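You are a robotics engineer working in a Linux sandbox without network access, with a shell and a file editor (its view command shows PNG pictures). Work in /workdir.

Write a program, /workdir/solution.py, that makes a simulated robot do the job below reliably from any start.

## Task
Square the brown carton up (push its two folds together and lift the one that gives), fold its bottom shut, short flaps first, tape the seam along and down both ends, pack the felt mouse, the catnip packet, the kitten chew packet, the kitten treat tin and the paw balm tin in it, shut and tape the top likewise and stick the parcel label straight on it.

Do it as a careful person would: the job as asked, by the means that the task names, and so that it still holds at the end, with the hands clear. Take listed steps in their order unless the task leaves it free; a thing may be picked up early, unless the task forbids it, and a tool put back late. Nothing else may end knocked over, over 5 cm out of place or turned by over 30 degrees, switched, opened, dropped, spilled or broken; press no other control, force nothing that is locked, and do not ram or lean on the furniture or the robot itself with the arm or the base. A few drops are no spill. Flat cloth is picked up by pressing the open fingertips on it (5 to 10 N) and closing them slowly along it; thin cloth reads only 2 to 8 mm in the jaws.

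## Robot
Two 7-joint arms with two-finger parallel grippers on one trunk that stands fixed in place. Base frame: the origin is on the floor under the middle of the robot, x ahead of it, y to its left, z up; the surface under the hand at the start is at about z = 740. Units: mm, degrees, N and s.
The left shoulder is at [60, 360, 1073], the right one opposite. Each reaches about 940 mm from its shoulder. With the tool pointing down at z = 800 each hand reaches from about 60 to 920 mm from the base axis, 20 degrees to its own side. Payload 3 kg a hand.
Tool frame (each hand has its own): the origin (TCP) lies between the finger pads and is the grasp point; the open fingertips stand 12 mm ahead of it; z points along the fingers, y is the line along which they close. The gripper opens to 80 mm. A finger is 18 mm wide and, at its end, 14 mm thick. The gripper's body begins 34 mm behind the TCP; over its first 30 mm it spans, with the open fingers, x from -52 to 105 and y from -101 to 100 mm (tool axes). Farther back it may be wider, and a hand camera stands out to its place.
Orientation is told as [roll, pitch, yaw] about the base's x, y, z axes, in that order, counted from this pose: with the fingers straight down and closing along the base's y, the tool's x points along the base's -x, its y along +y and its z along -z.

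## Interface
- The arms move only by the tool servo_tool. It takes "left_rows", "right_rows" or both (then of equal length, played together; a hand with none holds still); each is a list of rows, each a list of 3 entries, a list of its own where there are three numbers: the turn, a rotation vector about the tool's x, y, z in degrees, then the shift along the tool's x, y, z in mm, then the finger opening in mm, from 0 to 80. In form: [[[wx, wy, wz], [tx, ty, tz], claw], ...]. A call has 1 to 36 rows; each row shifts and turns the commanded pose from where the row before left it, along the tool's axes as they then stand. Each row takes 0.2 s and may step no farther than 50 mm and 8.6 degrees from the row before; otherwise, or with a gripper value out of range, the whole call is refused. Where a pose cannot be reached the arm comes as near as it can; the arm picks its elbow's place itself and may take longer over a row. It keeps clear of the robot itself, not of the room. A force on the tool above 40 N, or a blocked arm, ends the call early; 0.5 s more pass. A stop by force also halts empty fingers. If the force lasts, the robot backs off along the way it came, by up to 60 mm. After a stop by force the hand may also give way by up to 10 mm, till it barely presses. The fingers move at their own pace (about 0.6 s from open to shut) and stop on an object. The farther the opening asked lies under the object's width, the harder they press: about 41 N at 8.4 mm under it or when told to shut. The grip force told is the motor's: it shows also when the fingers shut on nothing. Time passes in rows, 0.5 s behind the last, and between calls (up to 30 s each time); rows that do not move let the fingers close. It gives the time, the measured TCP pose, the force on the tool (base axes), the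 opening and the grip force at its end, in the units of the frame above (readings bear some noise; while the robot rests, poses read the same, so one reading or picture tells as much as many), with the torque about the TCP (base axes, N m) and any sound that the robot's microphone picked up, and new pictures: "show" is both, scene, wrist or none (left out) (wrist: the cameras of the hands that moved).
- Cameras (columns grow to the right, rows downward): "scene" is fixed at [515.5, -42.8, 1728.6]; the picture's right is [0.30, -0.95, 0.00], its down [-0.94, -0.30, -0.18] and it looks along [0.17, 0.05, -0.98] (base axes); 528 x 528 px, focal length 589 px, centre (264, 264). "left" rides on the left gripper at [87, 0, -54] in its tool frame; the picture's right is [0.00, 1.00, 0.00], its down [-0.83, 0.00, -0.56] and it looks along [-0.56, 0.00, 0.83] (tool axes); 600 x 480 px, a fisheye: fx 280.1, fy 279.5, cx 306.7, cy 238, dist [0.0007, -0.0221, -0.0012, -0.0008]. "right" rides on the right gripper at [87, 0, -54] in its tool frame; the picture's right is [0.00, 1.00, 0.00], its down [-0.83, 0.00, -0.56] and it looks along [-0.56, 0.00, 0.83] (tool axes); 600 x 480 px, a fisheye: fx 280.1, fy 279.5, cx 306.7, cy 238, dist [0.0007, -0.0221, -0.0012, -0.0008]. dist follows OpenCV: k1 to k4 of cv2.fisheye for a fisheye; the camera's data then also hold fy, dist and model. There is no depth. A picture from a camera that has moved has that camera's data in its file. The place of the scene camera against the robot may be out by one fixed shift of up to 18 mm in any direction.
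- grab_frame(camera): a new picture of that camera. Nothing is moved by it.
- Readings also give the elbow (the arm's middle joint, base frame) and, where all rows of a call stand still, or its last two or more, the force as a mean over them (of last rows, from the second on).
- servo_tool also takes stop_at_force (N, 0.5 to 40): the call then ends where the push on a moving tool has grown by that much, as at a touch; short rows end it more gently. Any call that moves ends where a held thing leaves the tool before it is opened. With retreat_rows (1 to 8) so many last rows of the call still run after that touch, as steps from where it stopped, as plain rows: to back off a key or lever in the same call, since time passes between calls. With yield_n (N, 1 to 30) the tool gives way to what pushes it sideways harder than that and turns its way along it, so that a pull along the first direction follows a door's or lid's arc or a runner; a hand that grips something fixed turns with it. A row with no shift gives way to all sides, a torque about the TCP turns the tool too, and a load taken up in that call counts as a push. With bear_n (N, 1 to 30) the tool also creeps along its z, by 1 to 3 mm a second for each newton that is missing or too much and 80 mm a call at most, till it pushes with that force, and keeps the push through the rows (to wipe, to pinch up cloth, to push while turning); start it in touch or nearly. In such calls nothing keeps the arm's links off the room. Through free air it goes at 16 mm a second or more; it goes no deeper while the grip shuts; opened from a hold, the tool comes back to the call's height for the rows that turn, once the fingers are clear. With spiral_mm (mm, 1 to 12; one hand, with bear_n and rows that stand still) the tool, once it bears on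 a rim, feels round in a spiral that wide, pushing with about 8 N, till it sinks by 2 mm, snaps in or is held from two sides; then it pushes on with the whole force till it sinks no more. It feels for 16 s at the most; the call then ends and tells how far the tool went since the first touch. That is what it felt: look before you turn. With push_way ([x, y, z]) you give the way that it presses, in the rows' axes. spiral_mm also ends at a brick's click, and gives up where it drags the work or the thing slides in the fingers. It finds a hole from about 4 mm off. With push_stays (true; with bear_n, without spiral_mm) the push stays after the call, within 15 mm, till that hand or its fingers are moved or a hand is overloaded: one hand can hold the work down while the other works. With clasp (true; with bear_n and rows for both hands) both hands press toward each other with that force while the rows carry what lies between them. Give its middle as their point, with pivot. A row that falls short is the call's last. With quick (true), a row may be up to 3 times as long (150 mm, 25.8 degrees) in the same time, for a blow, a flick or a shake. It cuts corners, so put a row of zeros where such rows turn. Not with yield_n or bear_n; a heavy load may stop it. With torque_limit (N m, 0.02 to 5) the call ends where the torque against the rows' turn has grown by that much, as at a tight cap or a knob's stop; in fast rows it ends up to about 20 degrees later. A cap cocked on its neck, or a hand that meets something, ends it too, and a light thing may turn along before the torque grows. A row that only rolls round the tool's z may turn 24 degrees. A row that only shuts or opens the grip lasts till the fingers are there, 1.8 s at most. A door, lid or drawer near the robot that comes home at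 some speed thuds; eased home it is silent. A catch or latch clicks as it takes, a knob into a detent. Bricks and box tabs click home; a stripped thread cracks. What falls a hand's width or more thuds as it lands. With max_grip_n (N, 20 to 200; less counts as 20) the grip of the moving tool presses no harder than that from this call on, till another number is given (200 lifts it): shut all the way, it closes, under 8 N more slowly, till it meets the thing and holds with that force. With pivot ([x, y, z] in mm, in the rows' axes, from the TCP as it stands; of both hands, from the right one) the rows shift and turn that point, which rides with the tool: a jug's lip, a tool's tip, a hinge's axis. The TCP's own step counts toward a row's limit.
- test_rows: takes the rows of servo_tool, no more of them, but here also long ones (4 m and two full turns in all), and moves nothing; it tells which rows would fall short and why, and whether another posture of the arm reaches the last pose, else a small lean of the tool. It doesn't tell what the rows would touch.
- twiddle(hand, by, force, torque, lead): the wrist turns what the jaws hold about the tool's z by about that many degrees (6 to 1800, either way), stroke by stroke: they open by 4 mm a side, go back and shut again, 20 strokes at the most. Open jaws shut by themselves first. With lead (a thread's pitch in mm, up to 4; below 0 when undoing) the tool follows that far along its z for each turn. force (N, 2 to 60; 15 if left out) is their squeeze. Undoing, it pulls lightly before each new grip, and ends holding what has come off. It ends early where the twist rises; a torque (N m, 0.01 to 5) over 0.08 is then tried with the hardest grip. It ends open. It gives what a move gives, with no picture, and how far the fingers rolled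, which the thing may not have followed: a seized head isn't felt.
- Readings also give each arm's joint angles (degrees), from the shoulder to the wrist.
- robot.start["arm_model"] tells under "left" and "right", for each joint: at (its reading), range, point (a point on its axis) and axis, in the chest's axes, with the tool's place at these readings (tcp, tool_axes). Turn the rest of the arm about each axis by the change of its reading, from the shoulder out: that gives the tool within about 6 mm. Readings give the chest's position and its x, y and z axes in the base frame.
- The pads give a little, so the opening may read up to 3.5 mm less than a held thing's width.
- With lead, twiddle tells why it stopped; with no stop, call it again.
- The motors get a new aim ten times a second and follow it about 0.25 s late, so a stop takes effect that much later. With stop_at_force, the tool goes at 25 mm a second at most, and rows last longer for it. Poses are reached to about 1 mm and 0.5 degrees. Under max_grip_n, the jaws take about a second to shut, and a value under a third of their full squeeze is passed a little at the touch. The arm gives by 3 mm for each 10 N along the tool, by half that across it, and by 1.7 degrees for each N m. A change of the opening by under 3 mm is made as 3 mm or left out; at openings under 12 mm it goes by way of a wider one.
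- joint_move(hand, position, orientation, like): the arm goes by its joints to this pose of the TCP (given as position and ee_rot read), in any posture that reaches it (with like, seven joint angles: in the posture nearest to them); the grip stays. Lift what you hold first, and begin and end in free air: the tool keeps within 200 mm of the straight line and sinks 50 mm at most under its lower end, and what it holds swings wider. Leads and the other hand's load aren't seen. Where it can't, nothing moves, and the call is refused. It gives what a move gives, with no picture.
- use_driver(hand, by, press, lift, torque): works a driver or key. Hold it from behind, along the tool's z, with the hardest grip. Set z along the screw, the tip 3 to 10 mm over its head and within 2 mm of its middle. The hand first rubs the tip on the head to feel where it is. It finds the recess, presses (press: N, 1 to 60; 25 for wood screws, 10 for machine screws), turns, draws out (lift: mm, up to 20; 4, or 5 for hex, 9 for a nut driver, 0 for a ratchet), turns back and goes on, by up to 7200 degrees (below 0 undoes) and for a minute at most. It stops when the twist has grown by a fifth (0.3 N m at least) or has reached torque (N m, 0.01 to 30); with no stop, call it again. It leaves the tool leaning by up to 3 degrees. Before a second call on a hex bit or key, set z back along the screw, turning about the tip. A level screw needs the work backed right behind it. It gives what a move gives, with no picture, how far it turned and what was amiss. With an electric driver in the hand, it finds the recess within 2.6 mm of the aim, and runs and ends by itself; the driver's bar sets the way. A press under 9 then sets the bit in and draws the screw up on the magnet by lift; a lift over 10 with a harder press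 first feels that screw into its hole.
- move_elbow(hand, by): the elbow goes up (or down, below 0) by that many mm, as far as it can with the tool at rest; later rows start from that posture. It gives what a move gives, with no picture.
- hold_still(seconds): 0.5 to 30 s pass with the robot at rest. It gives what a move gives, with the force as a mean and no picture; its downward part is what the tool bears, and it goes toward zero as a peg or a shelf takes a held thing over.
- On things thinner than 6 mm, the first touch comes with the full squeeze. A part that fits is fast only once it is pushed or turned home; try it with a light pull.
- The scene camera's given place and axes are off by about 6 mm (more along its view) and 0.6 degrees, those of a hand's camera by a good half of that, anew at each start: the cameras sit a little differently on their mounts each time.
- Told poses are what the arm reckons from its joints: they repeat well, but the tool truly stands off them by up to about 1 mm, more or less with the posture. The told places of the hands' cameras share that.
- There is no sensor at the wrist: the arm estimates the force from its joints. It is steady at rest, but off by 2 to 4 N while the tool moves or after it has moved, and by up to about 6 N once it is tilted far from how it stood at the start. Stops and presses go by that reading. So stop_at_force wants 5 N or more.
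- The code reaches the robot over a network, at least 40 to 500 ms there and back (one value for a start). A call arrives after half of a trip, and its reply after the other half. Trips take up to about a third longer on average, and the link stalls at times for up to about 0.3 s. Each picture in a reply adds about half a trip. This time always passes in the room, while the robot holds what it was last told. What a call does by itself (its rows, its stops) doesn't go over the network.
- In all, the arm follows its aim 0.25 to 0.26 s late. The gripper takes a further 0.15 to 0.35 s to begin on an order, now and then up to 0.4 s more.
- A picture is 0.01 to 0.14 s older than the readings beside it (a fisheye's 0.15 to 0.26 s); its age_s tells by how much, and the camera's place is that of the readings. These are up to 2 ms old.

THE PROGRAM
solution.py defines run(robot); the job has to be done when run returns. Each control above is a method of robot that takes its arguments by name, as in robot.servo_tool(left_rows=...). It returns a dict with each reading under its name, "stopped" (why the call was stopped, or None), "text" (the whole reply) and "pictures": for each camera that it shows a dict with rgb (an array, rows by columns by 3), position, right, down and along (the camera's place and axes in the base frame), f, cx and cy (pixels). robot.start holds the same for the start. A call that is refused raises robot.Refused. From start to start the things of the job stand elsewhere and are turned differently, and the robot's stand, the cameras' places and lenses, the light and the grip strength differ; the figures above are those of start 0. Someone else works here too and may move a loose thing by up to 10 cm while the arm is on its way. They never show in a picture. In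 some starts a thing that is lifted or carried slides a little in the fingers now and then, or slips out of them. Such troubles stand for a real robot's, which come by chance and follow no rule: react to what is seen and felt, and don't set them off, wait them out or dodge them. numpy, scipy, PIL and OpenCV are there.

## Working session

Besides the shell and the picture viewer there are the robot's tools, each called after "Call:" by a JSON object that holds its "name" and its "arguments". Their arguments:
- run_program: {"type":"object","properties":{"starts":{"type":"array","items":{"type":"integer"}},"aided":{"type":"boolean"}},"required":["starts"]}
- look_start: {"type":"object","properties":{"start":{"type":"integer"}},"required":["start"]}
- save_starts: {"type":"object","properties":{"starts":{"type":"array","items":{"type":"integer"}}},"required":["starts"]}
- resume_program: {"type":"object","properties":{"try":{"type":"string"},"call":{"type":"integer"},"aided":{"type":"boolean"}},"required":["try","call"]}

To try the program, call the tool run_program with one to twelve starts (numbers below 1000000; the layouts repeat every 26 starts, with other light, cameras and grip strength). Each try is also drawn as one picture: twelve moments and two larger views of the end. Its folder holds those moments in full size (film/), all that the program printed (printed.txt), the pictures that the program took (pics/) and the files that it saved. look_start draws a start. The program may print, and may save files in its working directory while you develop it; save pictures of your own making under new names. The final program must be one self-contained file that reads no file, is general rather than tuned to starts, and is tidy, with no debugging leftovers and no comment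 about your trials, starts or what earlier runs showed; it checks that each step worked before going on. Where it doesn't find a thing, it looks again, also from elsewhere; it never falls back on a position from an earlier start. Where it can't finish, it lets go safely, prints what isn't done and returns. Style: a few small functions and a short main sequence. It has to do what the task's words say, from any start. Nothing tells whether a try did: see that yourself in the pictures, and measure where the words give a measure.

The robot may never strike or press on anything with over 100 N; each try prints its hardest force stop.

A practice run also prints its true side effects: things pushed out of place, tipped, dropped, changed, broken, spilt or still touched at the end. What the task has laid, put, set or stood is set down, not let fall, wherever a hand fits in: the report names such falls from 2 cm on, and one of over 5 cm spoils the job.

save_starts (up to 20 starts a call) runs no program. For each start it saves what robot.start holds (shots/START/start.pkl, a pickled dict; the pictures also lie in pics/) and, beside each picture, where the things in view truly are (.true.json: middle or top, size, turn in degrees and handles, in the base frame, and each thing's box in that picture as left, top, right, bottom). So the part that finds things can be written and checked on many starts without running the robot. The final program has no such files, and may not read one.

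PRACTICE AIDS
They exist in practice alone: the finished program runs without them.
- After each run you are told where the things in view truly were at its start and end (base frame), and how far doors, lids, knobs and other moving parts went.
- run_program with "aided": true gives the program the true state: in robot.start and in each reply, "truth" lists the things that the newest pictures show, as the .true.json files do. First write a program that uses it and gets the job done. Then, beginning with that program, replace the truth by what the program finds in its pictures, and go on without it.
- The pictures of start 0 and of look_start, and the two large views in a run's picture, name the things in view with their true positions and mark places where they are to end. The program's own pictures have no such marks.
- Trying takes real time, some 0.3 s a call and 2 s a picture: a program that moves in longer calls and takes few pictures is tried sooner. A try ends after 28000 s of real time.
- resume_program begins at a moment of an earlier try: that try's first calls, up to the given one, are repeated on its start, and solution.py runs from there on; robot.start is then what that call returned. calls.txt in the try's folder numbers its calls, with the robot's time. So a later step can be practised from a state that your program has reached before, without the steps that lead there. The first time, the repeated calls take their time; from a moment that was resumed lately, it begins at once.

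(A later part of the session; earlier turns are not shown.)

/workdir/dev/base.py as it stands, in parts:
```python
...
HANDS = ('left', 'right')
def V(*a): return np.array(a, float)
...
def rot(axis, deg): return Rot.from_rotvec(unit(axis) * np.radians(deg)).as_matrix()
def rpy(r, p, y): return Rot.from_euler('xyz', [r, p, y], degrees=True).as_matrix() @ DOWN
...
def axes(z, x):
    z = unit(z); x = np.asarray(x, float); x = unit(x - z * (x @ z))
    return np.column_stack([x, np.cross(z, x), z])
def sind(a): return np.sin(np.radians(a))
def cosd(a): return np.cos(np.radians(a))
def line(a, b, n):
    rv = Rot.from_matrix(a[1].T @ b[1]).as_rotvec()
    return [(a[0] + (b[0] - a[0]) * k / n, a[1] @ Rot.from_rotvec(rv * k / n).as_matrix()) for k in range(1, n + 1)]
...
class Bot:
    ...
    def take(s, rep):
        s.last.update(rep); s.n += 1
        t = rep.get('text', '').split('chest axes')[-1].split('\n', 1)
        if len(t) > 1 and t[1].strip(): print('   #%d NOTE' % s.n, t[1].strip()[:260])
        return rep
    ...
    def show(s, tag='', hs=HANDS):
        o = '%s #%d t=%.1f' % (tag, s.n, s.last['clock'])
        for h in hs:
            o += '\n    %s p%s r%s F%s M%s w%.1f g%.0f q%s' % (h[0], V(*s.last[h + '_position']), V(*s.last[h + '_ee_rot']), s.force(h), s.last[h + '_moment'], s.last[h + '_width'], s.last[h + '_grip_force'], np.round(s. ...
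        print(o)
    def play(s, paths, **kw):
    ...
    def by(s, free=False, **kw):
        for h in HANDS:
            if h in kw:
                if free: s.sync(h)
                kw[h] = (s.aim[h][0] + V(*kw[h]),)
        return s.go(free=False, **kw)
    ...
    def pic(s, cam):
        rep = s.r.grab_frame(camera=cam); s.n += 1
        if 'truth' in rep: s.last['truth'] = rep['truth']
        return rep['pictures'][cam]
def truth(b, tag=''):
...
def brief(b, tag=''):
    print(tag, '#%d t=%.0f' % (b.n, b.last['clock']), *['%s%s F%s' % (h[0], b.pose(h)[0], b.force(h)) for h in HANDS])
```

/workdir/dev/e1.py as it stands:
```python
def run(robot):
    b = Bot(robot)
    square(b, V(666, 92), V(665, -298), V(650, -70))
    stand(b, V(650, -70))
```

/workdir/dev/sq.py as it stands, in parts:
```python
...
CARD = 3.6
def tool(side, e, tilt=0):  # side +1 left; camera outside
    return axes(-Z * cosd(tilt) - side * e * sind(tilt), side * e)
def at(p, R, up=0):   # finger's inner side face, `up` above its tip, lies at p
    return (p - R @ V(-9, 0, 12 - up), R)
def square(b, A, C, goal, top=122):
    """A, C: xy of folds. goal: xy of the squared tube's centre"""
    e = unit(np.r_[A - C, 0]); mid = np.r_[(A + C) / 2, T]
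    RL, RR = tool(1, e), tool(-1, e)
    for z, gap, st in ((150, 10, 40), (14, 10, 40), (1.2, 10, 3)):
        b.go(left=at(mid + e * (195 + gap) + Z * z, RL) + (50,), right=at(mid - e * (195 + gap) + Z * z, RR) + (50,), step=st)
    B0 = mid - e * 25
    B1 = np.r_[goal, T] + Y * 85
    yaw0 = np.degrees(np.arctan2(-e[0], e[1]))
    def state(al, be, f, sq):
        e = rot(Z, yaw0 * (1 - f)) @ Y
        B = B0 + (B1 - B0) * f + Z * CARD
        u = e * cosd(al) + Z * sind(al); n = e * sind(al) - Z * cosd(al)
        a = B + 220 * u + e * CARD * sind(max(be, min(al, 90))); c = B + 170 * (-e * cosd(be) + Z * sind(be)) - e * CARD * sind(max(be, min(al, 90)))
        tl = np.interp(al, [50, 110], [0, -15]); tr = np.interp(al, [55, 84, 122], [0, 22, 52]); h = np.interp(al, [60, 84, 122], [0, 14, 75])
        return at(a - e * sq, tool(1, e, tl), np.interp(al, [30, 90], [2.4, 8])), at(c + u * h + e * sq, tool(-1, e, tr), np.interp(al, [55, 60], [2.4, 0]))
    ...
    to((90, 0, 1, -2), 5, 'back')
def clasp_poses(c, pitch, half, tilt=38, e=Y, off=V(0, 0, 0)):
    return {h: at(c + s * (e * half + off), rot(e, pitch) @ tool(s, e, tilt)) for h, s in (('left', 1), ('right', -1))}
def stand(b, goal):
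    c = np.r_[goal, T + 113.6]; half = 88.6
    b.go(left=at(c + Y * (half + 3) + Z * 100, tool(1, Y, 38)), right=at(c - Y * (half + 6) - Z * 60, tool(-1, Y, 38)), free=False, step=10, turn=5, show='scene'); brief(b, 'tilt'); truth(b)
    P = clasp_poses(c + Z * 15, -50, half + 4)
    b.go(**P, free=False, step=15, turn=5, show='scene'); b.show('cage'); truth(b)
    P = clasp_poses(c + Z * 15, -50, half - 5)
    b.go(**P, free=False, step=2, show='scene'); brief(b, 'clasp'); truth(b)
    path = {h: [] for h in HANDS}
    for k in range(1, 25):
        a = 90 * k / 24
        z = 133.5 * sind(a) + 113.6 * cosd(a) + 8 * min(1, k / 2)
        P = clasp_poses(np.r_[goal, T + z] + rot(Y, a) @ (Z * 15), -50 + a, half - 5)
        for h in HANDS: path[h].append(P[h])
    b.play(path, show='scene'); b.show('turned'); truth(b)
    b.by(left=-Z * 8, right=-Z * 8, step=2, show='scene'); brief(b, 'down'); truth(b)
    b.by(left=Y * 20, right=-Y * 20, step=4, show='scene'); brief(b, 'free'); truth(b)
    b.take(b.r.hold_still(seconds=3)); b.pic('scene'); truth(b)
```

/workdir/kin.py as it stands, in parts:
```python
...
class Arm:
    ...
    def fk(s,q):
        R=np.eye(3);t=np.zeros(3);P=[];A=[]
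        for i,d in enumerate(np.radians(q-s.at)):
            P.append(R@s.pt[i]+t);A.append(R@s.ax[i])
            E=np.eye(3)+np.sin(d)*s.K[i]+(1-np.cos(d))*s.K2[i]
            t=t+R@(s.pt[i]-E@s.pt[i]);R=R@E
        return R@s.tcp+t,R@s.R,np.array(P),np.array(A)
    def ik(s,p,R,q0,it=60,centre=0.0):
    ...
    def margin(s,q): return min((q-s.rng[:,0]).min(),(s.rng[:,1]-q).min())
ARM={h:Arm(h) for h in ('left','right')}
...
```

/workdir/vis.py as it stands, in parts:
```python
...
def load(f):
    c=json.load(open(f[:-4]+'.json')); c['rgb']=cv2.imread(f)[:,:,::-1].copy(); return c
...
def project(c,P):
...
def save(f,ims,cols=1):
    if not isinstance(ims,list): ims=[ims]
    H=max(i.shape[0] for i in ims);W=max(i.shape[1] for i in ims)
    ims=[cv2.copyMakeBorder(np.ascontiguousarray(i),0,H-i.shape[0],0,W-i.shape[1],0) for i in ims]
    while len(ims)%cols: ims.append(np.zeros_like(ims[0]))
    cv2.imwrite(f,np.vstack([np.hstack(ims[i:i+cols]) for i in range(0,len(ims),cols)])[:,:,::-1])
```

View /workdir/v/a.png

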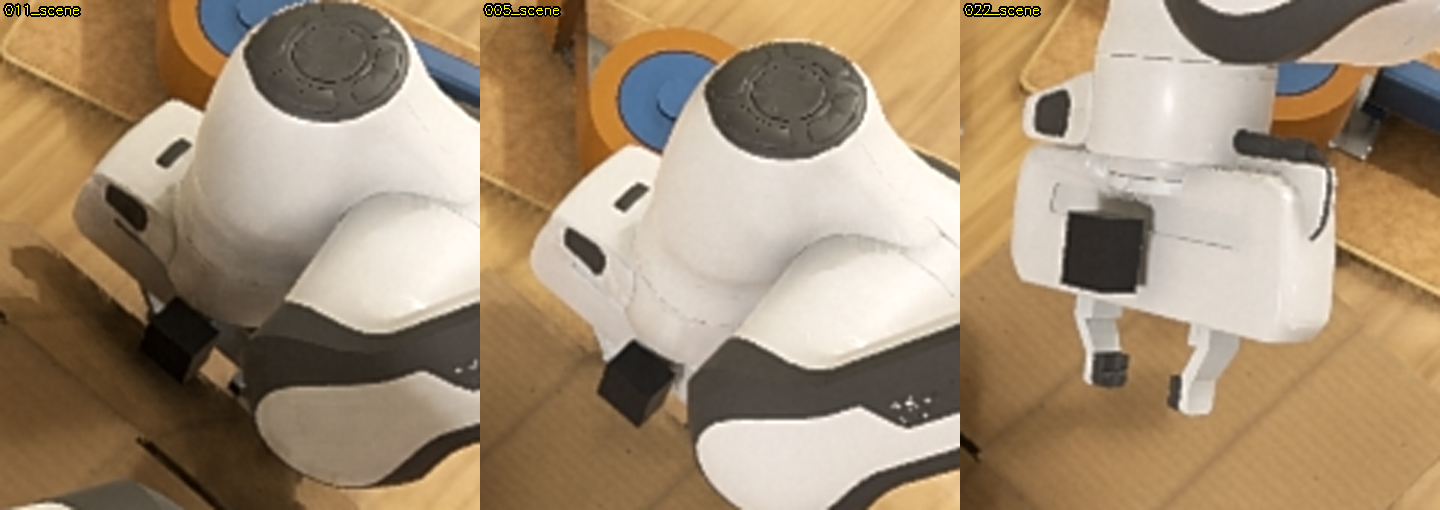

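```bash
cd /workdir; cat > fit1.py <<'EOF'
import numpy as np, cv2, vis, itertools
exec(open('dev/base.py').read())
def box(lo,hi): return np.array(list(itertools.product(*zip(lo,hi))),float)
E=[(i,j) for i in range(8) for j in range(i) if bin(i^j).count('1')==1]
M=[(box((-31,-102,-100),(31,102,-34)),(255,255,0)),(box((-68,-18,-82),(-32,18,-46)),(255,0,0)),(box((69,-18,-72),(105,18,-36)),(0,255,0)),(box((-9,25,-6),(9,39,12)),(0,255,255)),(box((-9,-39,-6),(9,-25,12)),(0,255,255))]
def draw(f,p,R,crop,s=4,sh=(0,0)):
    c=vis.load(f); im=cv2.resize(c['rgb'][crop[1]:crop[3],crop[0]:crop[2]],None,fx=s,fy=s,interpolation=cv2.INTER_CUBIC)
    for B,col in M:
        uv=(vis.project(c,p+B@R.T)+sh-crop[:2])*s
        for i,j in E: cv2.line(im,tuple(np.int32(uv[i])),tuple(np.int32(uv[j])),col,1)
    return im
ims=[draw('runs/010_start104/pics/024_scene.png',V(666.4,-179.3,875.9),rpy(46.8,-28.7,63.7),np.array([285,80,415,230])),
draw('runs/012_start104/pics/005_scene.png',V(665.8,-306.1,754.1),rpy(0,0,90),np.array([325,70,455,220])),
draw('runs/012_start104/pics/013_scene.png',V(660.4,9.1,977.9),rpy(0,13,-90),np.array([185,130,315,280]))]
vis.save('v/a.png',ims,3)
EOF
python3 fit1.py
```

```text
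(no output)
```

View /workdir/v/a.png

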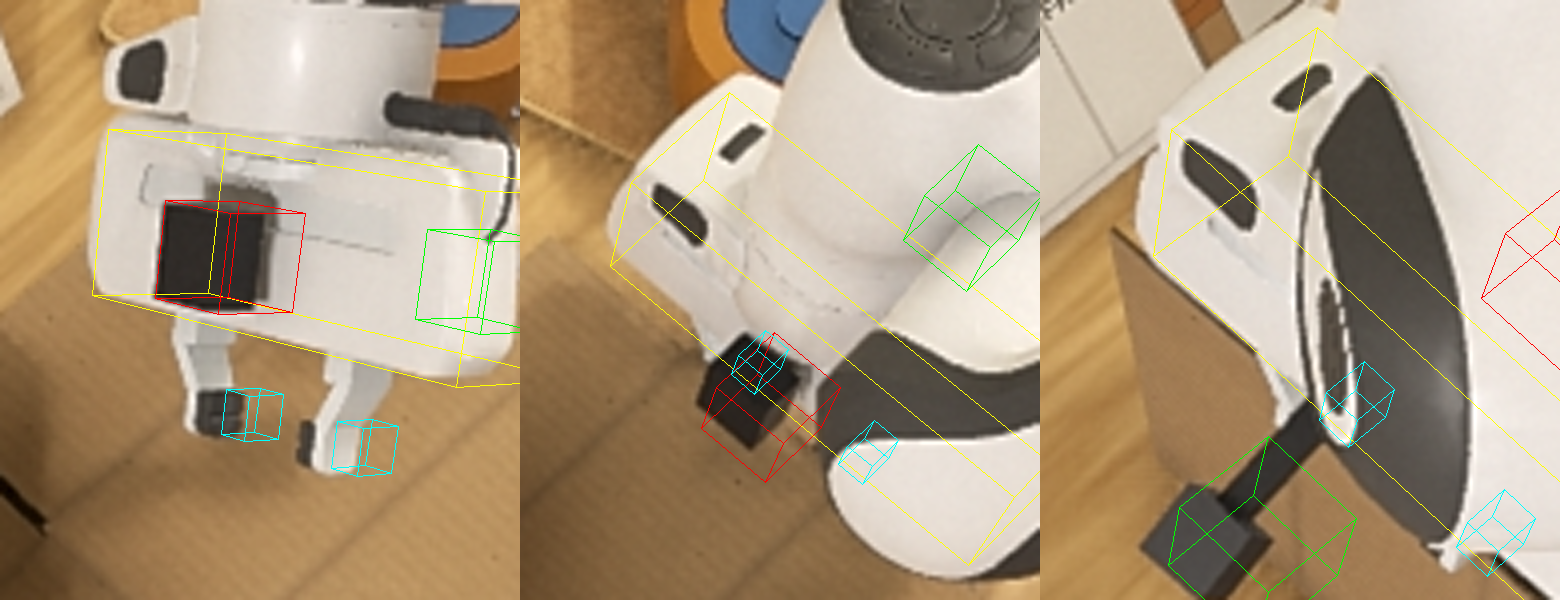

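```bash
cd /workdir
python3 - <<'EOF'
s=open('dev/sq.py').read()
i=s.index("    def state"); j=s.index("def clasp_poses")
new='''    def state(al, be, f, sq, tl, tr):
        e = rot(Z, yaw0 * (1 - f)) @ Y
        B = B0 + (B1 - B0) * f + Z * CARD
        RL, RR = tool(1, e, tl), tool(-1, e, tr); out = CARD * sind(min(max(be, al), 90))
        a = B + 220 * (e * cosd(al) + Z * sind(al)) + RL[:, 0] * out; c = B + 170 * (-e * cosd(be) + Z * sind(be)) + RR[:, 0] * out
        return at(a - e * sq, RL, 2.4), at(c + e * sq, RR, 2.4)
    cur = [V(0, 0, 0, -10, 0, 0)]
    def to(k1, n, tag):
        S = [state(*(cur[0] + (V(*k1) - cur[0]) * i / n)) for i in range(1, n + 1)]; cur[0] = V(*k1)
        b.play({'left': [s[0] for s in S], 'right': [s[1] for s in S]}, show='scene'); brief(b, tag); truth(b)
    to((0, 0, 0, 12, 0, 0), 10, 'press')
    to((0, 4, 0, 13, 0, 0), 12, 'lift')
    to((0, 10, 0, 11, 0, 0), 8, 'lift')
    to((0, 20, 0, 7, 0, 0), 8, 'open')
    to((14, 14, 0, 5, 0, 0), 8, 'rock')
    to((35, 2, 0.1, 3, 0, 0), 10, 'rock2')
    to((50, 2, 1, 2, 0, 0), 12, '50')
    to((60, 25, 1, 1, 5, 15), 10, '85')
    to((62, top - 62, 1, 1, 15, 18), 14, 'top')
    to((72, 35, 1, 0, 15, 28), 8, 'back')
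    to((86, 10, 1, 0, 15, 38), 8, 'back')
    b.by(right=-Y * 14, step=2, show='scene'); brief(b, 'off'); truth(b)
'''
s=s[:i]+new+s[j:]
s=s.replace("tilt=38","tilt=45").replace("tool(1, Y, 38)","tool(1, Y, 45)").replace("tool(-1, Y, 38)","tool(-1, Y, 45)")
open('dev/sq.py','w').write(s)
EOF
cat dev/base.py dev/sq.py dev/e1.py > solution.py
```

```text
(no output)
```

Call:
{"name": "run_program", "arguments": {"starts": [104], "aided": true}}

```text
start 104: the program ran to its end; ended at 66 s after 23 calls; force stops 0; side effects: gift is still touched; gift back is still touched; picture: runs/013_start104/film.png
truly, at the start (base frame, mm): brown carton middle [666.0, -18.0, 742.0], turned -90.0 degrees; felt mouse middle [661.0, 173.0, 762.0], turned 0.0 degrees; brown carton inside top [627.0, -18.0, 828.0], turned -90.0 degrees; catnip packet middle [836.0, 313.0, 766.0], turned -88.0 degrees; kitten chew packet middle [752.0, 315.0, 767.0], turned -93.0 degrees; kitten treat tin middle [836.0, 193.0, 771.0], turned -90.0 degrees; paw balm tin middle [756.0, 215.0, 764.0], turned -90.0 degrees; parcel label middle [583.0, 297.0, 825.0], turned -90.0 degrees; label feeder middle [609.0, 297.0, 787.0], turned -90.0 degrees; goods board middle [700.0, 255.0, 745.0], turned -90.0 degrees; brown carton back bottom flap middle [576.0, -188.0, 752.0], turned to 0.0 degrees (shut 90.0, open 0.0); brown carton front bottom flap middle [577.0, -18.0, 742.0], turned to 0.0 degrees (shut 90.0, open 0.0); brown carton left bottom flap middle [581.0, 7.0, 749.0], turned to 0.0 degrees (shut 90.0, open 0.0); brown carton back wall middle [665.0, -188.0, 752.0], turned to 178.0 degrees (shut 90.0, open 0.0); brown carton left wall middle [666.0, 7.0,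 749.0], turned to 2.0 degrees (shut 90.0, open 0.0); tea towel middle [450.0, 702.0, 882.0], its own corners [[283.0, 815.0, 880.0], [285.0, 811.0, 882.0], [292.0, 812.0, 883.0], [296.0, 812.0, 886.0]], 27% lying open
truly, at the end (base frame, mm): brown carton middle [668.0, 4.0, 849.0], turned -96.0 degrees; felt mouse middle [661.0, 173.0, 762.0], turned 0.0 degrees; brown carton inside top [621.0, -70.0, 885.0], turned -96.0 degrees; catnip packet middle [836.0, 313.0, 766.0], turned -88.0 degrees; kitten chew packet middle [752.0, 315.0, 767.0], turned -93.0 degrees; kitten treat tin middle [836.0, 193.0, 771.0], turned -90.0 degrees; paw balm tin middle [756.0, 215.0, 764.0], turned -90.0 degrees; parcel label middle [583.0, 297.0, 825.0], turned -90.0 degrees; brown carton back wall middle [650.0, -168.0, 844.0], turned to 116.8 degrees (shut 90.0, open 0.0); brown carton back top flap middle [738.0, -178.0, 845.0], turned to -0.5 degrees (shut 90.0, open 0.0); brown carton front bottom flap middle [580.0, 14.0, 849.0], turned to 0.3 degrees (shut 90.0, open 0.0); brown carton front top flap middle [757.0, -5.0, 849.0], turned to -0.0 degrees (shut 90.0, open 0.0); brown carton back bottom flap middle [561.0, -158.0, 844.0], turned to 0.0 degrees (shut 90.0, open 0.0); brown carton left wall middle [664.0, -36.0, 948.0], turned to 63.2 degrees (shut 90.0, open 0.0); brown carton left bottom flap middle [580.0, -27.0, 948.0], turned to 0.1 degrees (shut 90.0, open 0.0); brown carton right wall middle [654.0, -128.0, 745.0], turned to 63.2 degrees (shut 90.0, open 0.0)
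truly, parts that move: brown carton back bottom flap turns from 90 (shut) to 0 (open) degrees: 0 at the start, 0 to 0 on the way, 0 at the end; brown carton front bottom flap turns from 90 (shut) to 0 (open) degrees: 0 at the start, 0 to 0.3 on the way, 0.3 at the end; brown carton left bottom flap turns from 90 (shut) to 0 (open) degrees: 0 at the start, 0 to 0.1 on the way, 0.1 at the end; brown carton back wall turns from 90 (shut) to 0 (open) degrees: 178 at the start, 57.6 to 178 on the way, 116.8 at the end; brown carton left wall turns from 90 (shut) to 0 (open) degrees: 2 at the start, 2 to 122.4 on the way, 63.2 at the end; brown carton left top flap turns from 90 (shut) to 0 (open) degrees: 0 at the start, 0 to 0.1 on the way, 0.1 at the end; brown carton back top flap turns from 90 (shut) to 0 (open) degrees: 0 at the start, -0.5 to 0 on the way, -0.5 at the end; brown carton front top flap turns from 90 (shut) to 0 (open) degrees: 0 at the start, 0 to 0 on the way, -0 at the end
-1.8 -5.2  0. ]
 TRUE BBF:0 BW:129 C[651, 88, 825] y-90 t49 LBF:0 LTF:0 LW:51 RBF:-0 RTF:-0 RW:51
85 #11 t=32 l[649.6 137.7 942.1] F[0.7 3.5 1.4] r[ 650.1 -152.3  821.1] F[ 0.  -1.5  1.2]
 TRUE BBF:0 BW:95 C[650, 72, 836] y-90 t59 LBF:0 LTF:0 LW:85 RBF:-0 RTF:-0 RW:85
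top #12 t=35 l[649.8 131.7 943.1] F[-1.   1.  -0.2] r[649.9 -83.3 895.4] F[-0.5 -1.   1. ]
 TRUE BBF:0 BTF:0 BW:58 C[650, 67, 837] y-90 t61 LBF:0 LTF:0 LW:122 RBF:-0 RW:122
back #13 t=38 l[649.6  97.9 959. ] F[0.4 3.1 0.3] r[ 649.6 -139.4  843.1] F[ 0.6 -0.7  2.4]
 TRUE BBF:0 BTF:0 BW:73 C[650, 50, 845] y-90 t71 FBF:0 LBF:0 LTF:0 LW:107 RBF:-0
back #14 t=41 l[649.9  44.8 971.8] F[-2.3  3.2  7.8] r[ 649.9 -168.1  772.7] F[ 0.1 -1.6  2.2]
 TRUE BBF:0 BTF:0 BW:84 C[650, 23, 852] y-91 t85 FBF:0 LBF:0 LTF:0 LW:96 RBF:-0
off #15 t=44 l[649.8  44.6 972.1] F[-2.4  2.9  8.3] r[ 649.7 -181.8  772.2] F[0.7 0.3 2.3]
 TRUE BBF:0 BTF:0 BW:96 C[650, 23, 853] y-91 t84 FBF:0 LBF:0 LTF:0 LW:84 RBF:-0
tilt #16 t=46 l[649.6  35.9 955. ] F[-0.1 -0.1  0. ] r[ 649.9 -178.7  795. ] F[0.  0.7 2.2]
 TRUE BBF:0 BTF:0 BW:92 C[649, 15, 853] y-90 t88 FBF:0 FTF:-0 LBF:0 LTF:0 LW:88
cage #17 t=49.0
    l p[648.5  38.2 868.9] r[  59.   -26.8 -127.4] F[-2.9  0.2 -0.9] M[-0.03, -0.05, 0.24] w49.9 g0 q[ -36.   81.   74.  123.   22.  -32. -160.]
    r p[ 648.  -177.2  869.3] r[-59.3 -27.  127.4] F[-0.7  1.6  1.7] M[-0.27, 0.01, -0.19] w49.9 g0 q[ -59.   82.   79.  130.   39.  -22. -183.]
 TRUE BBF:0 BTF:0 BW:96 C[650, 17, 853] y-91 t84 FBF:0 FTF:-0 LBF:0 LW:84 RW:84
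clasp #18 t=51 l[648.1  29.9 869. ] F[ 1.2  5.4 -1.7] r[ 647.9 -169.5  868.9] F[-0.7 -2.5  2.2]
 TRUE BBF:0 BTF:0 BW:109 C[653, 15, 893] y-96 t85 FBF:0 FTF:-0 LBF:0 LW:71 RW:71
turned #19 t=57.2
    l p[665.3  28.6 880.8] r[-50.1 -33.1 -57.3] F[-1.8  1.9 -1. ] M[-0.01, 0.04, -0.11] w49.9 g0 q[ -5.  54.  29.  79.  33.  72. -72.]
    r p[ 665.9 -167.9  883.3] r[ 49.5 -33.2  57.2] F[ 1.4 -1.   3.2] M[-0.15, -0.1, 0.1] w49.6 g0 q[-21.  51.  34.  86.  25.  77. -77.]
 TRUE BBF:0 BTF:-0 BW:144 C[672, 0, 905] y-100 t59 FBF:0 FTF:-0 LBF:0 LTF:0 LW:36
down #20 t=59 l[666.   29.2 873.8] F[-0.9  1.5  0.5] r[ 666.2 -168.1  875. ] F[ 0.1 -1.9  6.5]
 TRUE BBF:0 BTF:-0 BW:146 C[670, 3, 904] y-99 t57 FBF:0 FTF:-0 LBF:0 LTF:0 LW:34
free #21 t=61 l[665.8  48.4 873.6] F[-1.2 -2.4 -2.2] r[ 666.2 -188.1  874.1] F[-0.7 -0.7  1.4]
 TRUE BBF:0 BTF:-0 BW:117 C[668, 4, 850] y-96 t65 FBF:0 FTF:-0 LBF:0 LW:63 RW:63
 TRUE BBF:0 BTF:-0 BW:117 C[668, 4, 849] y-96 t65 FBF:0 FTF:-0 LBF:0 LW:63 RW:63
```

```bash
cd /workdir; sed -n 7,26p runs/013*/printed.txt | cut -c1-200
```

```text
open #7 t=19 l[666.8  99.3 752.6] F[-0.2 10.5  0.8] r[ 664.8 -295.9  811.1] F[ 0.2 -9.5  2.2]
 TRUE BBF:0 BTF:0 BW:157 C[666, -20, 742] y-90 t0 FBF:0 FTF:0 LBF:0 LTF:0 LW:23
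rock #8 t=22 l[665.8  93.9 804.1] F[-2.4  8.6 -2.6] r[ 664.9 -301.3  794. ] F[ 0.2 -6.5  2. ]
 TRUE BBF:0 BTF:0 BW:150 C[666, -22, 767] y-90 t13 FBF:0 FTF:0 LBF:0 LTF:0 LW:30
rock2 #9 t=25 l[664.3  77.  878.4] F[-1.1  6.  -1.3] r[ 662.5 -294.2  758. ] F[-1.6 -4.9  0. ]
 TRUE BBF:0 BW:141 C[664, -22, 803] y-90 t34 LBF:0 LTF:0 LW:39 RBF:-0 RTF:-0 RW:39
50 #10 t=28 l[650.4 167.8 921.1] F[-1.6  2.7  2.9] r[ 649.3 -167.1  756.8] F[-1.8 -5.2  0. ]
 TRUE BBF:0 BW:129 C[651, 88, 825] y-90 t49 LBF:0 LTF:0 LW:51 RBF:-0 RTF:-0 RW:51
85 #11 t=32 l[649.6 137.7 942.1] F[0.7 3.5 1.4] r[ 650.1 -152.3  821.1] F[ 0.  -1.5  1.2]
 TRUE BBF:0 BW:95 C[650, 72, 836] y-90 t59 LBF:0 LTF:0 LW:85 RBF:-0 RTF:-0 RW:85
top #12 t=35 l[649.8 131.7 943.1] F[-1.   1.  -0.2] r[649.9 -83.3 895.4] F[-0.5 -1.   1. ]
 TRUE BBF:0 BTF:0 BW:58 C[650, 67, 837] y-90 t61 LBF:0 LTF:0 LW:122 RBF:-0 RW:122
back #13 t=38 l[649.6  97.9 959. ] F[0.4 3.1 0.3] r[ 649.6 -139.4  843.1] F[ 0.6 -0.7  2.4]
 TRUE BBF:0 BTF:0 BW:73 C[650, 50, 845] y-90 t71 FBF:0 LBF:0 LTF:0 LW:107 RBF:-0
back #14 t=41 l[649.9  44.8 971.8] F[-2.3  3.2  7.8] r[ 649.9 -168.1  772.7] F[ 0.1 -1.6  2.2]
 TRUE BBF:0 BTF:0 BW:84 C[650, 23, 852] y-91 t85 FBF:0 LBF:0 LTF:0 LW:96 RBF:-0
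off #15 t=44 l[649.8  44.6 972.1] F[-2.4  2.9  8.3] r[ 649.7 -181.8  772.2] F[0.7 0.3 2.3]
 TRUE BBF:0 BTF:0 BW:96 C[650, 23, 853] y-91 t84 FBF:0 LBF:0 LTF:0 LW:84 RBF:-0
tilt #16 t=46 l[649.6  35.9 955. ] F[-0.1 -0.1  0. ] r[ 649.9 -178.7  795. ] F[0.  0.7 2.2]
 TRUE BBF:0 BTF:0 BW:92 C[649, 15, 853] y-90 t88 FBF:0 FTF:-0 LBF:0 LTF:0 LW:88
```

```bash
cd /workdir
python3 - <<'EOF'
s=open('dev/sq.py').read()
i=s.index("    to((14, 14"); 
new='''    to((2, 35, 0.4, 4, 0, 0), 8, '37')
    to((2, 50, 1, 2, 5, 0), 10, '52')
    to((25, 60, 1, 1, 15, 5), 10, '85')
    to((top - 62, 62, 1, 1, 18, 15), 14, 'top')
    to((32, 74, 1, 0, 30, 15), 8, 'back')
    to((7, 88, 1, 0, 38, 15), 8, 'back')
    b.by(left=Y * 12, right=-Y * 3 + Z * 2, step=2, show='scene'); brief(b, 'off'); truth(b)
    b.by(left=Y * 20 + Z * 120, step=30, show='scene'); brief(b, 'off'); truth(b)
    b.by(right=-Y * 40 + Z * 5, step=4, show='scene'); brief(b, 'off'); truth(b)
    b.by(right=-Y * 150 + Z * 120, step=40, show='scene'); brief(b, 'off'); truth(b)
'''
s=s[:i]+new
s=s.replace("B1 = np.r_[goal, T] + Y * 85","B1 = np.r_[goal, T] - Y * 110")
open('dev/sq.py','w').write(s)
EOF
cat > dev/e1.py <<'EOF'
def run(robot):
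    b = Bot(robot)
    square(b, V(666, 92), V(665, -298), V(660, -105), 124)
    b.take(b.r.hold_still(seconds=10)); b.pic('scene'); truth(b); b.show()
EOF
cat dev/base.py dev/sq.py dev/e1.py > solution.py
cat > k2.py <<'EOF'
from kin import *
exec(open('dev/base.py').read())
rng=np.random.default_rng(0)
def sols(h,p,R,n=40):
    A=ARM[h]; out=[]
    for i in range(n):
        q,e=A.ik(p,R,rng.uniform(A.rng[:,0],A.rng[:,1]),80,0.3)
        if e<1: out.append((A.margin(q),q))
    out.sort(key=lambda t:-t[0]); return out
def follow(h,path,q):
    A=ARM[h]; m=99; em=0
    for p,R in path:
        q,e=A.ik(p,R,q,20,0.1); m=min(m,A.margin(q)); em=max(em,e)
    return q,m,em
if __name__=='__main__':
    print(ARM['left'].rng.T)
    for h in HANDS:
      for cam in (Y,-Y):
        a=(V(550,-115,915),axes(X,cam))
        S=sols(h,*a)
        for m,q in S[:2]:
            print(h,cam,round(m),q.round(),ARM[h].fk(q)[2][3].round())
            for yaw in (90,-90):
                mid=(V(700,-100,1050),rot(Y,90)@a[1]); end=(V(650,-100+87*np.sign(yaw),985),rot(Z,yaw)@mid[1])
                q2,m2,e2=follow(h,line(a,mid,12)+line(mid,end,12),q); print('    ',yaw,q2.round(),round(m2),round(e2,1))
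EOF
python3 k2.py
```

```text
[[-164.  -99. -164.    6. -164.  -33. -209.]
 [ 164.   99.  164.  174.  164.  179.  119.]]
left [0. 1. 0.] 51 [  78.   39.  -24.  112. -111.   63.   68.] [ 144.  115. 1272.]
     90 [ 32.  99.  -1.   6.   2. 148.  34.] 0 679.9
     -90 [  43.   71.    1.   18.   -1.   91. -137.] 6 11.2
left [0. 1. 0.] 50 [  85.   41.  -31.  112. -108.   59.   69.] [ 125.  104. 1265.]
     90 [ 31.  99.  -1.   6.   3. 148.  34.] 0 679.9
     -90 [  43.   71.    1.   18.   -1.   91. -137.] 6 11.2
left [-0. -1. -0.] 54 [  80.   39.  -26.  112. -110.   62. -112.] [ 139.  112. 1270.]
     90 [  65.   99.   30.    6.  -62.  138. -188.] 0 1975.8
     -90 [  35.   70.   34.   22.  -32.   91. -209.] 0 548.9
left [-0. -1. -0.] 52 [  77.   38.  -22.  112. -112.   64. -113.] [ 148.  117. 1273.]
     90 [  64.   99.   30.    6.  -61.  139. -187.] 0 1854.5
     -90 [  34.   70.   37.   24.  -35.   90. -209.] 0 545.0
right [0. 1. 0.] 35 [ -66.  -59.  110.  139. -125.   39.  -68.] [  15.  -68. 1212.]
     90 [-127.  -69.   89.   40.  -93.  -33. -175.] 0 757.0
     -90 [-146.  -51.  136.   47. -148.  -33.    3.] 0 771.2
right [0. 1. 0.] 35 [ 113.   57.  -69.  139. -126.   41.  -70.] [  21.  -72. 1222.]
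     90 [  49.   74. -106.   31.  -88.  -33. -163.] 0 747.2
     -90 [  33.   51.  -41.   46. -150.  -33.    4.] 0 771.1
right [-0. -1. -0.] 28 [  69.   21.  -29.  144. -136.   71.   86.] [ 162. -204. 1341.]
     90 [  21.   29.   11.   92.   -6.   60. -146.] 26 0.0
     -90 [ 35.  17. -20. 110.   7.  54.  11.] 26 0.0
right [-0. -1. -0.] 28 [  65.   20.  -25.  145. -136.   72.   85.] [ 167. -211. 1343.]
     90 [  20.   29.   13.   92.   -7.   60. -145.] 26 0.0
     -90 [ 34.  17. -19. 110.   7.  54.  12.] 26 0.0
```

Call:
{"name": "run_program", "arguments": {"starts": [104], "aided": true}}

```text
start 104: the program ran to its end; ended at 59 s after 19 calls; force stops 0; side effects: none; picture: runs/014_start104/film.png
truly, at the start (base frame, mm): brown carton middle [666.0, -18.0, 742.0], turned -90.0 degrees; felt mouse middle [661.0, 173.0, 762.0], turned 0.0 degrees; brown carton inside top [627.0, -18.0, 828.0], turned -90.0 degrees; catnip packet middle [836.0, 313.0, 766.0], turned -88.0 degrees; kitten chew packet middle [752.0, 315.0, 767.0], turned -93.0 degrees; kitten treat tin middle [836.0, 193.0, 771.0], turned -90.0 degrees; paw balm tin middle [756.0, 215.0, 764.0], turned -90.0 degrees; parcel label middle [583.0, 297.0, 825.0], turned -90.0 degrees; label feeder middle [609.0, 297.0, 787.0], turned -90.0 degrees; goods board middle [700.0, 255.0, 745.0], turned -90.0 degrees; brown carton back bottom flap middle [576.0, -188.0, 752.0], turned to 0.0 degrees (shut 90.0, open 0.0); brown carton front bottom flap middle [577.0, -18.0, 742.0], turned to 0.0 degrees (shut 90.0, open 0.0); brown carton left bottom flap middle [581.0, 7.0, 749.0], turned to 0.0 degrees (shut 90.0, open 0.0); brown carton back wall middle [665.0,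 -188.0, 752.0], turned to 178.0 degrees (shut 90.0, open 0.0); brown carton left wall middle [666.0, 7.0, 749.0], turned to 2.0 degrees (shut 90.0, open 0.0); tea towel middle [450.0, 702.0, 882.0], its own corners [[283.0, 815.0, 880.0], [285.0, 811.0, 882.0], [292.0, 812.0, 883.0], [296.0, 812.0, 886.0]], 27% lying open
truly, at the end (base frame, mm): brown carton middle [658.0, -108.0, 742.0], turned -90.0 degrees; felt mouse middle [661.0, 173.0, 762.0], turned 0.0 degrees; brown carton inside top [618.0, -108.0, 828.0], turned -90.0 degrees; catnip packet middle [836.0, 313.0, 766.0], turned -88.0 degrees; kitten chew packet middle [752.0, 315.0, 767.0], turned -93.0 degrees; kitten treat tin middle [836.0, 193.0, 771.0], turned -90.0 degrees; paw balm tin middle [756.0, 215.0, 764.0], turned -90.0 degrees; parcel label middle [583.0, 297.0, 825.0], turned -90.0 degrees; brown carton left wall middle [658.0, -44.0, 815.0], turned to 55.7 degrees (shut 90.0, open 0.0); brown carton left top flap middle [743.0, -45.0, 815.0], turned to -0.0 degrees (shut 90.0, open 0.0); brown carton left bottom flap middle [573.0, -44.0, 815.0], turned to -0.0 degrees (shut 90.0, open 0.0); brown carton front top flap middle [746.0, -108.0, 742.0], turned to 0.0 degrees (shut 90.0, open 0.0); brown carton front bottom flap middle [569.0, -108.0, 742.0], turned to 0.0 degrees (shut 90.0, open 0.0); goods board middle [700.0, 255.0, 745.0], turned -90.0 degrees; brown carton back wall middle [657.0, -204.0, 886.0], turned to 124.3 degrees (shut 90.0, open 0.0); brown carton back top flap middle [746.0, -204.0, 886.0], turned to 0.1 degrees (shut 90.0, open 0.0)
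truly, parts that move: brown carton back bottom flap turns from 90 (shut) to 0 (open) degrees: 0 at the start, 0 to 0.1 on the way, 0.1 at the end; brown carton front bottom flap turns from 90 (shut) to 0 (open) degrees: 0 at the start, 0 to 0 on the way, 0 at the end; brown carton left bottom flap turns from 90 (shut) to 0 (open) degrees: 0 at the start, 0 to 0 on the way, -0 at the end; brown carton back wall turns from 90 (shut) to 0 (open) degrees: 178 at the start, 55.5 to 178 on the way, 124.3 at the end; brown carton left wall turns from 90 (shut) to 0 (open) degrees: 2 at the start, 2 to 124.5 on the way, 55.7 at the end; brown carton left top flap turns from 90 (shut) to 0 (open) degrees: 0 at the start, 0 to 0 on the way, -0 at the end; brown carton back top flap turns from 90 (shut) to 0 (open) degrees: 0 at the start, 0 to 0.1 on the way, 0.1 at the end; brown carton front top flap turns from 90 (shut) to 0 (open) degrees: 0 at the start, 0 to 0 on the way, 0 at the end
FBF:0 FTF:0 LBF:0 LTF:0 LW:6
lift #6 t=16 l[667.7 100.1 752.8] F[ 0.3 20.5  4.4] r[ 664.8 -303.8  782.6] F[ -1.7 -19.7   3.9]
 TRUE BBF:0 BTF:0 BW:168 C[666, -19, 742] y-90 t0 FBF:0 FTF:0 LBF:0 LTF:0 LW:12
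open #7 t=19 l[666.4  99.5 752.6] F[1.2 7.8 0.7] r[ 664.9 -295.9  811.7] F[-1.4 -8.9  1.7]
 TRUE BBF:0 BTF:0 BW:157 C[666, -20, 742] y-90 t0 FBF:0 FTF:0 LBF:0 LTF:0 LW:23
37 #8 t=22 l[663.1  64.9 758.6] F[-1.5  4.3 -3.1] r[ 662.9 -310.5  850.3] F[ 0.  -2.5  1. ]
 TRUE BBF:0 BW:141 C[663, -55, 745] y-90 t1 FBF:0 FTF:0 LBF:0 LTF:0 LW:39 RBF:-0
52 #9 t=25 l[659.5  15.3 758.4] F[-1.1  2.8 -2.7] r[ 659.2 -334.4  882.1] F[-2.2 -2.2  0.7]
 TRUE BBF:0 BW:129 C[659, -106, 747] y-90 t1 FBF:0 FTF:0 LBF:0 LTF:0 LW:51 RBF:-0
85 #10 t=28 l[659.3  -2.4 841.9] F[-3.2 -0.4 -3.1] r[ 659.2 -311.8  898.6] F[-1.  -1.9  1.2]
 TRUE BBF:0 BTF:0 BW:96 C[658, -116, 790] y-90 t23 FBF:0 LBF:0 LTF:0 LW:84 RBF:-0
top #11 t=32 l[659.8 -97.9 942.3] F[ 1.6  1.6 -1.3] r[ 659.8 -308.2  899.3] F[-1.4  0.5  0.9]
 TRUE BBF:0 BTF:0 BW:56 C[660, -166, 838] y-90 t60 FBF:0 LBF:0 LTF:0 LW:124 RBF:-0
back #12 t=35 l[659.4 -13.2 861.9] F[-0.5 -0.6 -0.9] r[ 659.2 -276.1  912.7] F[ 0.  -1.   1.1]
 TRUE BBF:0 BTF:0 BW:75 C[659, -123, 800] y-90 t30 FBF:0 LBF:0 LTF:0 LW:105 RBF:-0
back #13 t=37 l[658.7  18.9 769.7] F[-0.9 -0.9 -0.4] r[ 659.4 -235.1  918.6] F[-1.1 -1.6  0.7]
 TRUE BBF:0 BTF:0 BW:90 C[658, -110, 742] y-90 t0 LBF:-0 LTF:-0 LW:90 RBF:0 RTF:-0
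off #14 t=40 l[659.2  30.5 770.1] F[-2.4 -0.6 -1. ] r[ 659.9 -237.2  921.5] F[-1.2 -0.4  0.7]
 TRUE BBF:0 BTF:0 BW:91 C[658, -109, 742] y-90 t0 LBF:-0 LTF:-0 LW:89 RBF:0 RTF:-0
off #15 t=42 l[659.3  50.9 889.1] F[ 0.7 -2.  -2.1] r[ 660.  -237.5  921.3] F[0.2 0.  0. ]
 TRUE BBF:0 BTF:0 BW:92 C[658, -108, 742] y-90 t0 LBF:-0 LTF:-0 LW:88 RBF:0 RTF:-0
off #16 t=45 l[659.3  50.9 889.3] F[ 0.4 -1.8 -1.9] r[ 660.  -278.2  926.4] F[-0.3  1.4  1.8]
 TRUE BBF:0 BTF:0 BW:124 C[658, -108, 742] y-90 t0 FTF:0 LBF:-0 LTF:-0 LW:56 RBF:0
off #17 t=47 l[659.4  51.  889.2] F[ 1.4 -0.8 -2.4] r[ 659.1 -428.5 1047.3] F[-1.8  0.6  1. ]
 TRUE BTF:0 BW:124 C[658, -108, 742] y-90 t0 FBF:0 FTF:0 LBF:-0 LTF:-0 LW:56
 TRUE BTF:0 BW:124 C[658, -108, 742] y-90 t0 FBF:0 FTF:0 LBF:-0 LTF:-0 LW:56
 #19 t=58.5
    l p[659.2  50.9 889.3] r[ -0.1 -37.9 -90.1] F[ 1.  -0.2 -2.4] M[-0.03, 0.17, -0.09] w49.9 g0 q[-22.  44.  48. 109.  11.  28. -85.]
    r p[ 658.8 -428.1 1046.6] r[ -0.1 -15.   89.8] F[-1.2  1.2  0.9] M[-0.25, 0.02, -0.01] w49.9 g0 q[ -14.   12.    4.  106.   16.   65. -107.]
```

```bash
cd /workdir
python3 - <<'EOF'
s=open('dev/sq.py').read()
s=s.replace("""    to((top - 62, 62, 1, 1, 18, 15), 14, 'top')
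""","""    to((58, 62, 1, 1, 18, 15), 12, '120')
    to((top - 78, 78, 1, 1, 32, 28), 10, 'top')
    to((58, 62, 1, 0, 18, 15), 10, '120')
""")
open('dev/sq.py','w').write(s)
EOF
sed -i 's/, 124)/, 150)/' dev/e1.py
cat dev/base.py dev/sq.py dev/e1.py > solution.py
```

```text
(no output)
```

Call:
{"name": "run_program", "arguments": {"starts": [104], "aided": true}}

```text
start 104: the program ran to its end; ended at 66 s after 21 calls; force stops 1, the hardest at 47 N; side effects: none; picture: runs/015_start104/film.png
truly, at the start (base frame, mm): brown carton middle [666.0, -18.0, 742.0], turned -90.0 degrees; felt mouse middle [661.0, 173.0, 762.0], turned 0.0 degrees; brown carton inside top [627.0, -18.0, 828.0], turned -90.0 degrees; catnip packet middle [836.0, 313.0, 766.0], turned -88.0 degrees; kitten chew packet middle [752.0, 315.0, 767.0], turned -93.0 degrees; kitten treat tin middle [836.0, 193.0, 771.0], turned -90.0 degrees; paw balm tin middle [756.0, 215.0, 764.0], turned -90.0 degrees; parcel label middle [583.0, 297.0, 825.0], turned -90.0 degrees; label feeder middle [609.0, 297.0, 787.0], turned -90.0 degrees; goods board middle [700.0, 255.0, 745.0], turned -90.0 degrees; brown carton back bottom flap middle [576.0, -188.0, 752.0], turned to 0.0 degrees (shut 90.0, open 0.0); brown carton front bottom flap middle [577.0, -18.0, 742.0], turned to 0.0 degrees (shut 90.0, open 0.0); brown carton left bottom flap middle [581.0, 7.0, 749.0], turned to 0.0 degrees (shut 90.0, open 0.0); brown carton back wall middle [665.0, -188.0, 752.0], turned to 178.0 degrees (shut 90.0, open 0.0); brown carton left wall middle [666.0, 7.0, 749.0], turned to 2.0 degrees (shut 90.0, open 0.0); tea towel middle [450.0, 702.0, 882.0], its own corners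 [[283.0, 815.0, 880.0], [285.0, 811.0, 882.0], [292.0, 812.0, 883.0], [296.0, 812.0, 886.0]], 27% lying open
truly, at the end (base frame, mm): brown carton middle [663.0, -106.0, 742.0], turned -89.0 degrees; felt mouse middle [661.0, 173.0, 762.0], turned 0.0 degrees; brown carton inside top [624.0, -107.0, 828.0], turned -89.0 degrees; catnip packet middle [836.0, 313.0, 766.0], turned -88.0 degrees; kitten chew packet middle [752.0, 315.0, 767.0], turned -93.0 degrees; kitten treat tin middle [836.0, 193.0, 771.0], turned -90.0 degrees; paw balm tin middle [756.0, 215.0, 764.0], turned -90.0 degrees; parcel label middle [583.0, 297.0, 825.0], turned -90.0 degrees; brown carton left wall middle [661.0, -4.0, 828.0], turned to 83.2 degrees (shut 90.0, open 0.0); brown carton left bottom flap middle [576.0, -6.0, 828.0], turned to 0.0 degrees (shut 90.0, open 0.0); brown carton left top flap middle [746.0, -2.0, 828.0], turned to 0.0 degrees (shut 90.0, open 0.0); brown carton back wall middle [664.0, -126.0, 914.0], turned to 96.8 degrees (shut 90.0, open 0.0); brown carton back bottom flap middle [575.0, -128.0, 914.0], turned to 0.0 degrees (shut 90.0, open 0.0); brown carton back top flap middle [753.0, -124.0, 914.0], turned to 0.0 degrees (shut 90.0, open 0.0); brown carton front bottom flap middle [575.0, -108.0, 742.0], turned to 0.1 degrees (shut 90.0, open 0.0); brown carton front top flap middle [752.0, -104.0, 742.0], turned to 0.0 degrees (shut 90.0, open 0.0)
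truly, parts that move: brown carton back bottom flap turns from 90 (shut) to 0 (open) degrees: 0 at the start, 0 to 0 on the way, 0 at the end; brown carton front bottom flap turns from 90 (shut) to 0 (open) degrees: 0 at the start, 0 to 0.1 on the way, 0.1 at the end; brown carton left bottom flap turns from 90 (shut) to 0 (open) degrees: 0 at the start, 0 to 0 on the way, 0 at the end; brown carton back wall turns from 90 (shut) to 0 (open) degrees: 178 at the start, 45 to 178 on the way, 96.8 at the end; brown carton left wall turns from 90 (shut) to 0 (open) degrees: 2 at the start, 2 to 135 on the way, 83.2 at the end; brown carton left top flap turns from 90 (shut) to 0 (open) degrees: 0 at the start, 0 to 0 on the way, 0 at the end; brown carton back top flap turns from 90 (shut) to 0 (open) degrees: 0 at the start, 0 to 0 on the way, 0 at the end; brown carton front top flap turns from 90 (shut) to 0 (open) degrees: 0 at the start, 0 to 0 on the way, 0 at the end
-308.5  900.1] F[-0.1  0.4  1.7]
 TRUE BBF:0 BTF:0 BW:60 C[659, -160, 835] y-91 t55 LBF:0 LTF:0 LW:120 RBF:-0 RW:120
   #12 NOTE stops so far: 1, the hardest at 47 N
stopped in row 10 (right hand): the force on the tool passed its limit at 47 N (the readings are from after the stop); the commanded pose is now the measured one
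top #12 t=35 l[ 669.1 -111.6  961.7] F[-0.5  1.9 -0.4] r[ 661.  -289.3  907.3] F[ 0.5 -2.7 -0.6]
 TRUE BBF:0 BTF:0 BW:45 C[669, -164, 852] y-91 t69 FBF:0 LBF:0 LTF:0 LW:135 RBF:-0
   #13 NOTE stops so far: 1, the hardest at 47 N
120 #13 t=38 l[659.5 -84.1 937.2] F[ 2.1  0.3 -0.4] r[ 660.3 -308.7  900.4] F[ 0.3 -0.5  0.9]
 TRUE BBF:0 BTF:0 BW:60 C[663, -155, 835] y-88 t58 LBF:0 LTF:0 LW:120 RBF:-0 RW:120
   #14 NOTE stops so far: 1, the hardest at 47 N
back #14 t=41 l[659.7 -12.3 863.3] F[0.7 3.6 1.9] r[ 659.6 -275.9  914.9] F[-1.1 -2.1  4.7]
 TRUE BBF:0 BTF:0 BW:75 C[663, -120, 799] y-89 t32 FBF:0 LBF:0 LTF:0 LW:105 RBF:-0
   #15 NOTE stops so far: 1, the hardest at 47 N
back #15 t=44 l[659.4  17.8 770.5] F[-0.2 -0.2 -1.1] r[ 660.  -234.2  923. ] F[-3.  -0.9  8.3]
 TRUE BBF:0 BW:85 C[663, -107, 754] y-89 t7 FBF:0 LBF:0 LTF:0 LW:95 RBF:-0 RTF:-0
   #16 NOTE stops so far: 1, the hardest at 47 N
off #16 t=46 l[660.3  29.9 770.1] F[-0.2 -2.2  0. ] r[ 659.9 -237.3  923. ] F[0.5 0.2 3.9]
 TRUE BBF:0 BTF:0 BW:93 C[663, -106, 742] y-89 t0 LBF:0 LTF:0 LW:87 RBF:-0 RTF:-0
   #17 NOTE stops so far: 1, the hardest at 47 N
off #17 t=48 l[659.   50.6 890.9] F[-0.4 -2.3 -2.9] r[ 659.9 -237.6  923. ] F[-0.4  0.2  3.4]
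 TRUE BBF:0 BTF:0 BW:93 C[663, -106, 742] y-89 t0 LBF:0 LTF:0 LW:87 RBF:-0 RTF:-0
   #18 NOTE stops so far: 1, the hardest at 47 N
off #18 t=52 l[659.2  50.5 890.5] F[-0.2 -2.7 -2.7] r[ 660.1 -278.   927.8] F[-0.7 -0.4  1.4]
 TRUE BBF:0 BTF:0 BW:97 C[663, -106, 742] y-89 t0 LBF:0 LTF:0 LW:83 RBF:-0 RTF:-0
   #19 NOTE stops so far: 1, the hardest at 47 N
off #19 t=54 l[659.1  49.7 890.6] F[-0.4 -2.8 -2.2] r[ 659.3 -429.  1047.2] F[-0.1 -1.   3. ]
 TRUE BBF:0 BTF:0 BW:97 C[663, -106, 742] y-89 t0 FBF:0 FTF:0 LBF:0 LTF:0 LW:83
   #20 NOTE stops so far: 1, the hardest at 47 N
 TRUE BBF:0 BTF:0 BW:97 C[663, -106, 742] y-89 t0 FBF:0 FTF:0 LBF:0 LTF:0 LW:83
 #21 t=65.0
    l p[659.1  50.5 890.4] r[  0.5 -37.9 -90.1] F[-0.6 -2.9 -2.3] M[0.24, 0.04, 0.05] w49.9 g0 q[-23.  44.  50. 110.  10.  27. -84.]
    r p[ 659.9 -428.4 1047. ] r[  0.  -15.1  90.1] F[ 0.3 -0.4  2.6] M[-0.15, -0.04, -0.06] w49.9 g0 q[ -15.   12.    5.  106.   15.   65. -107.]
```

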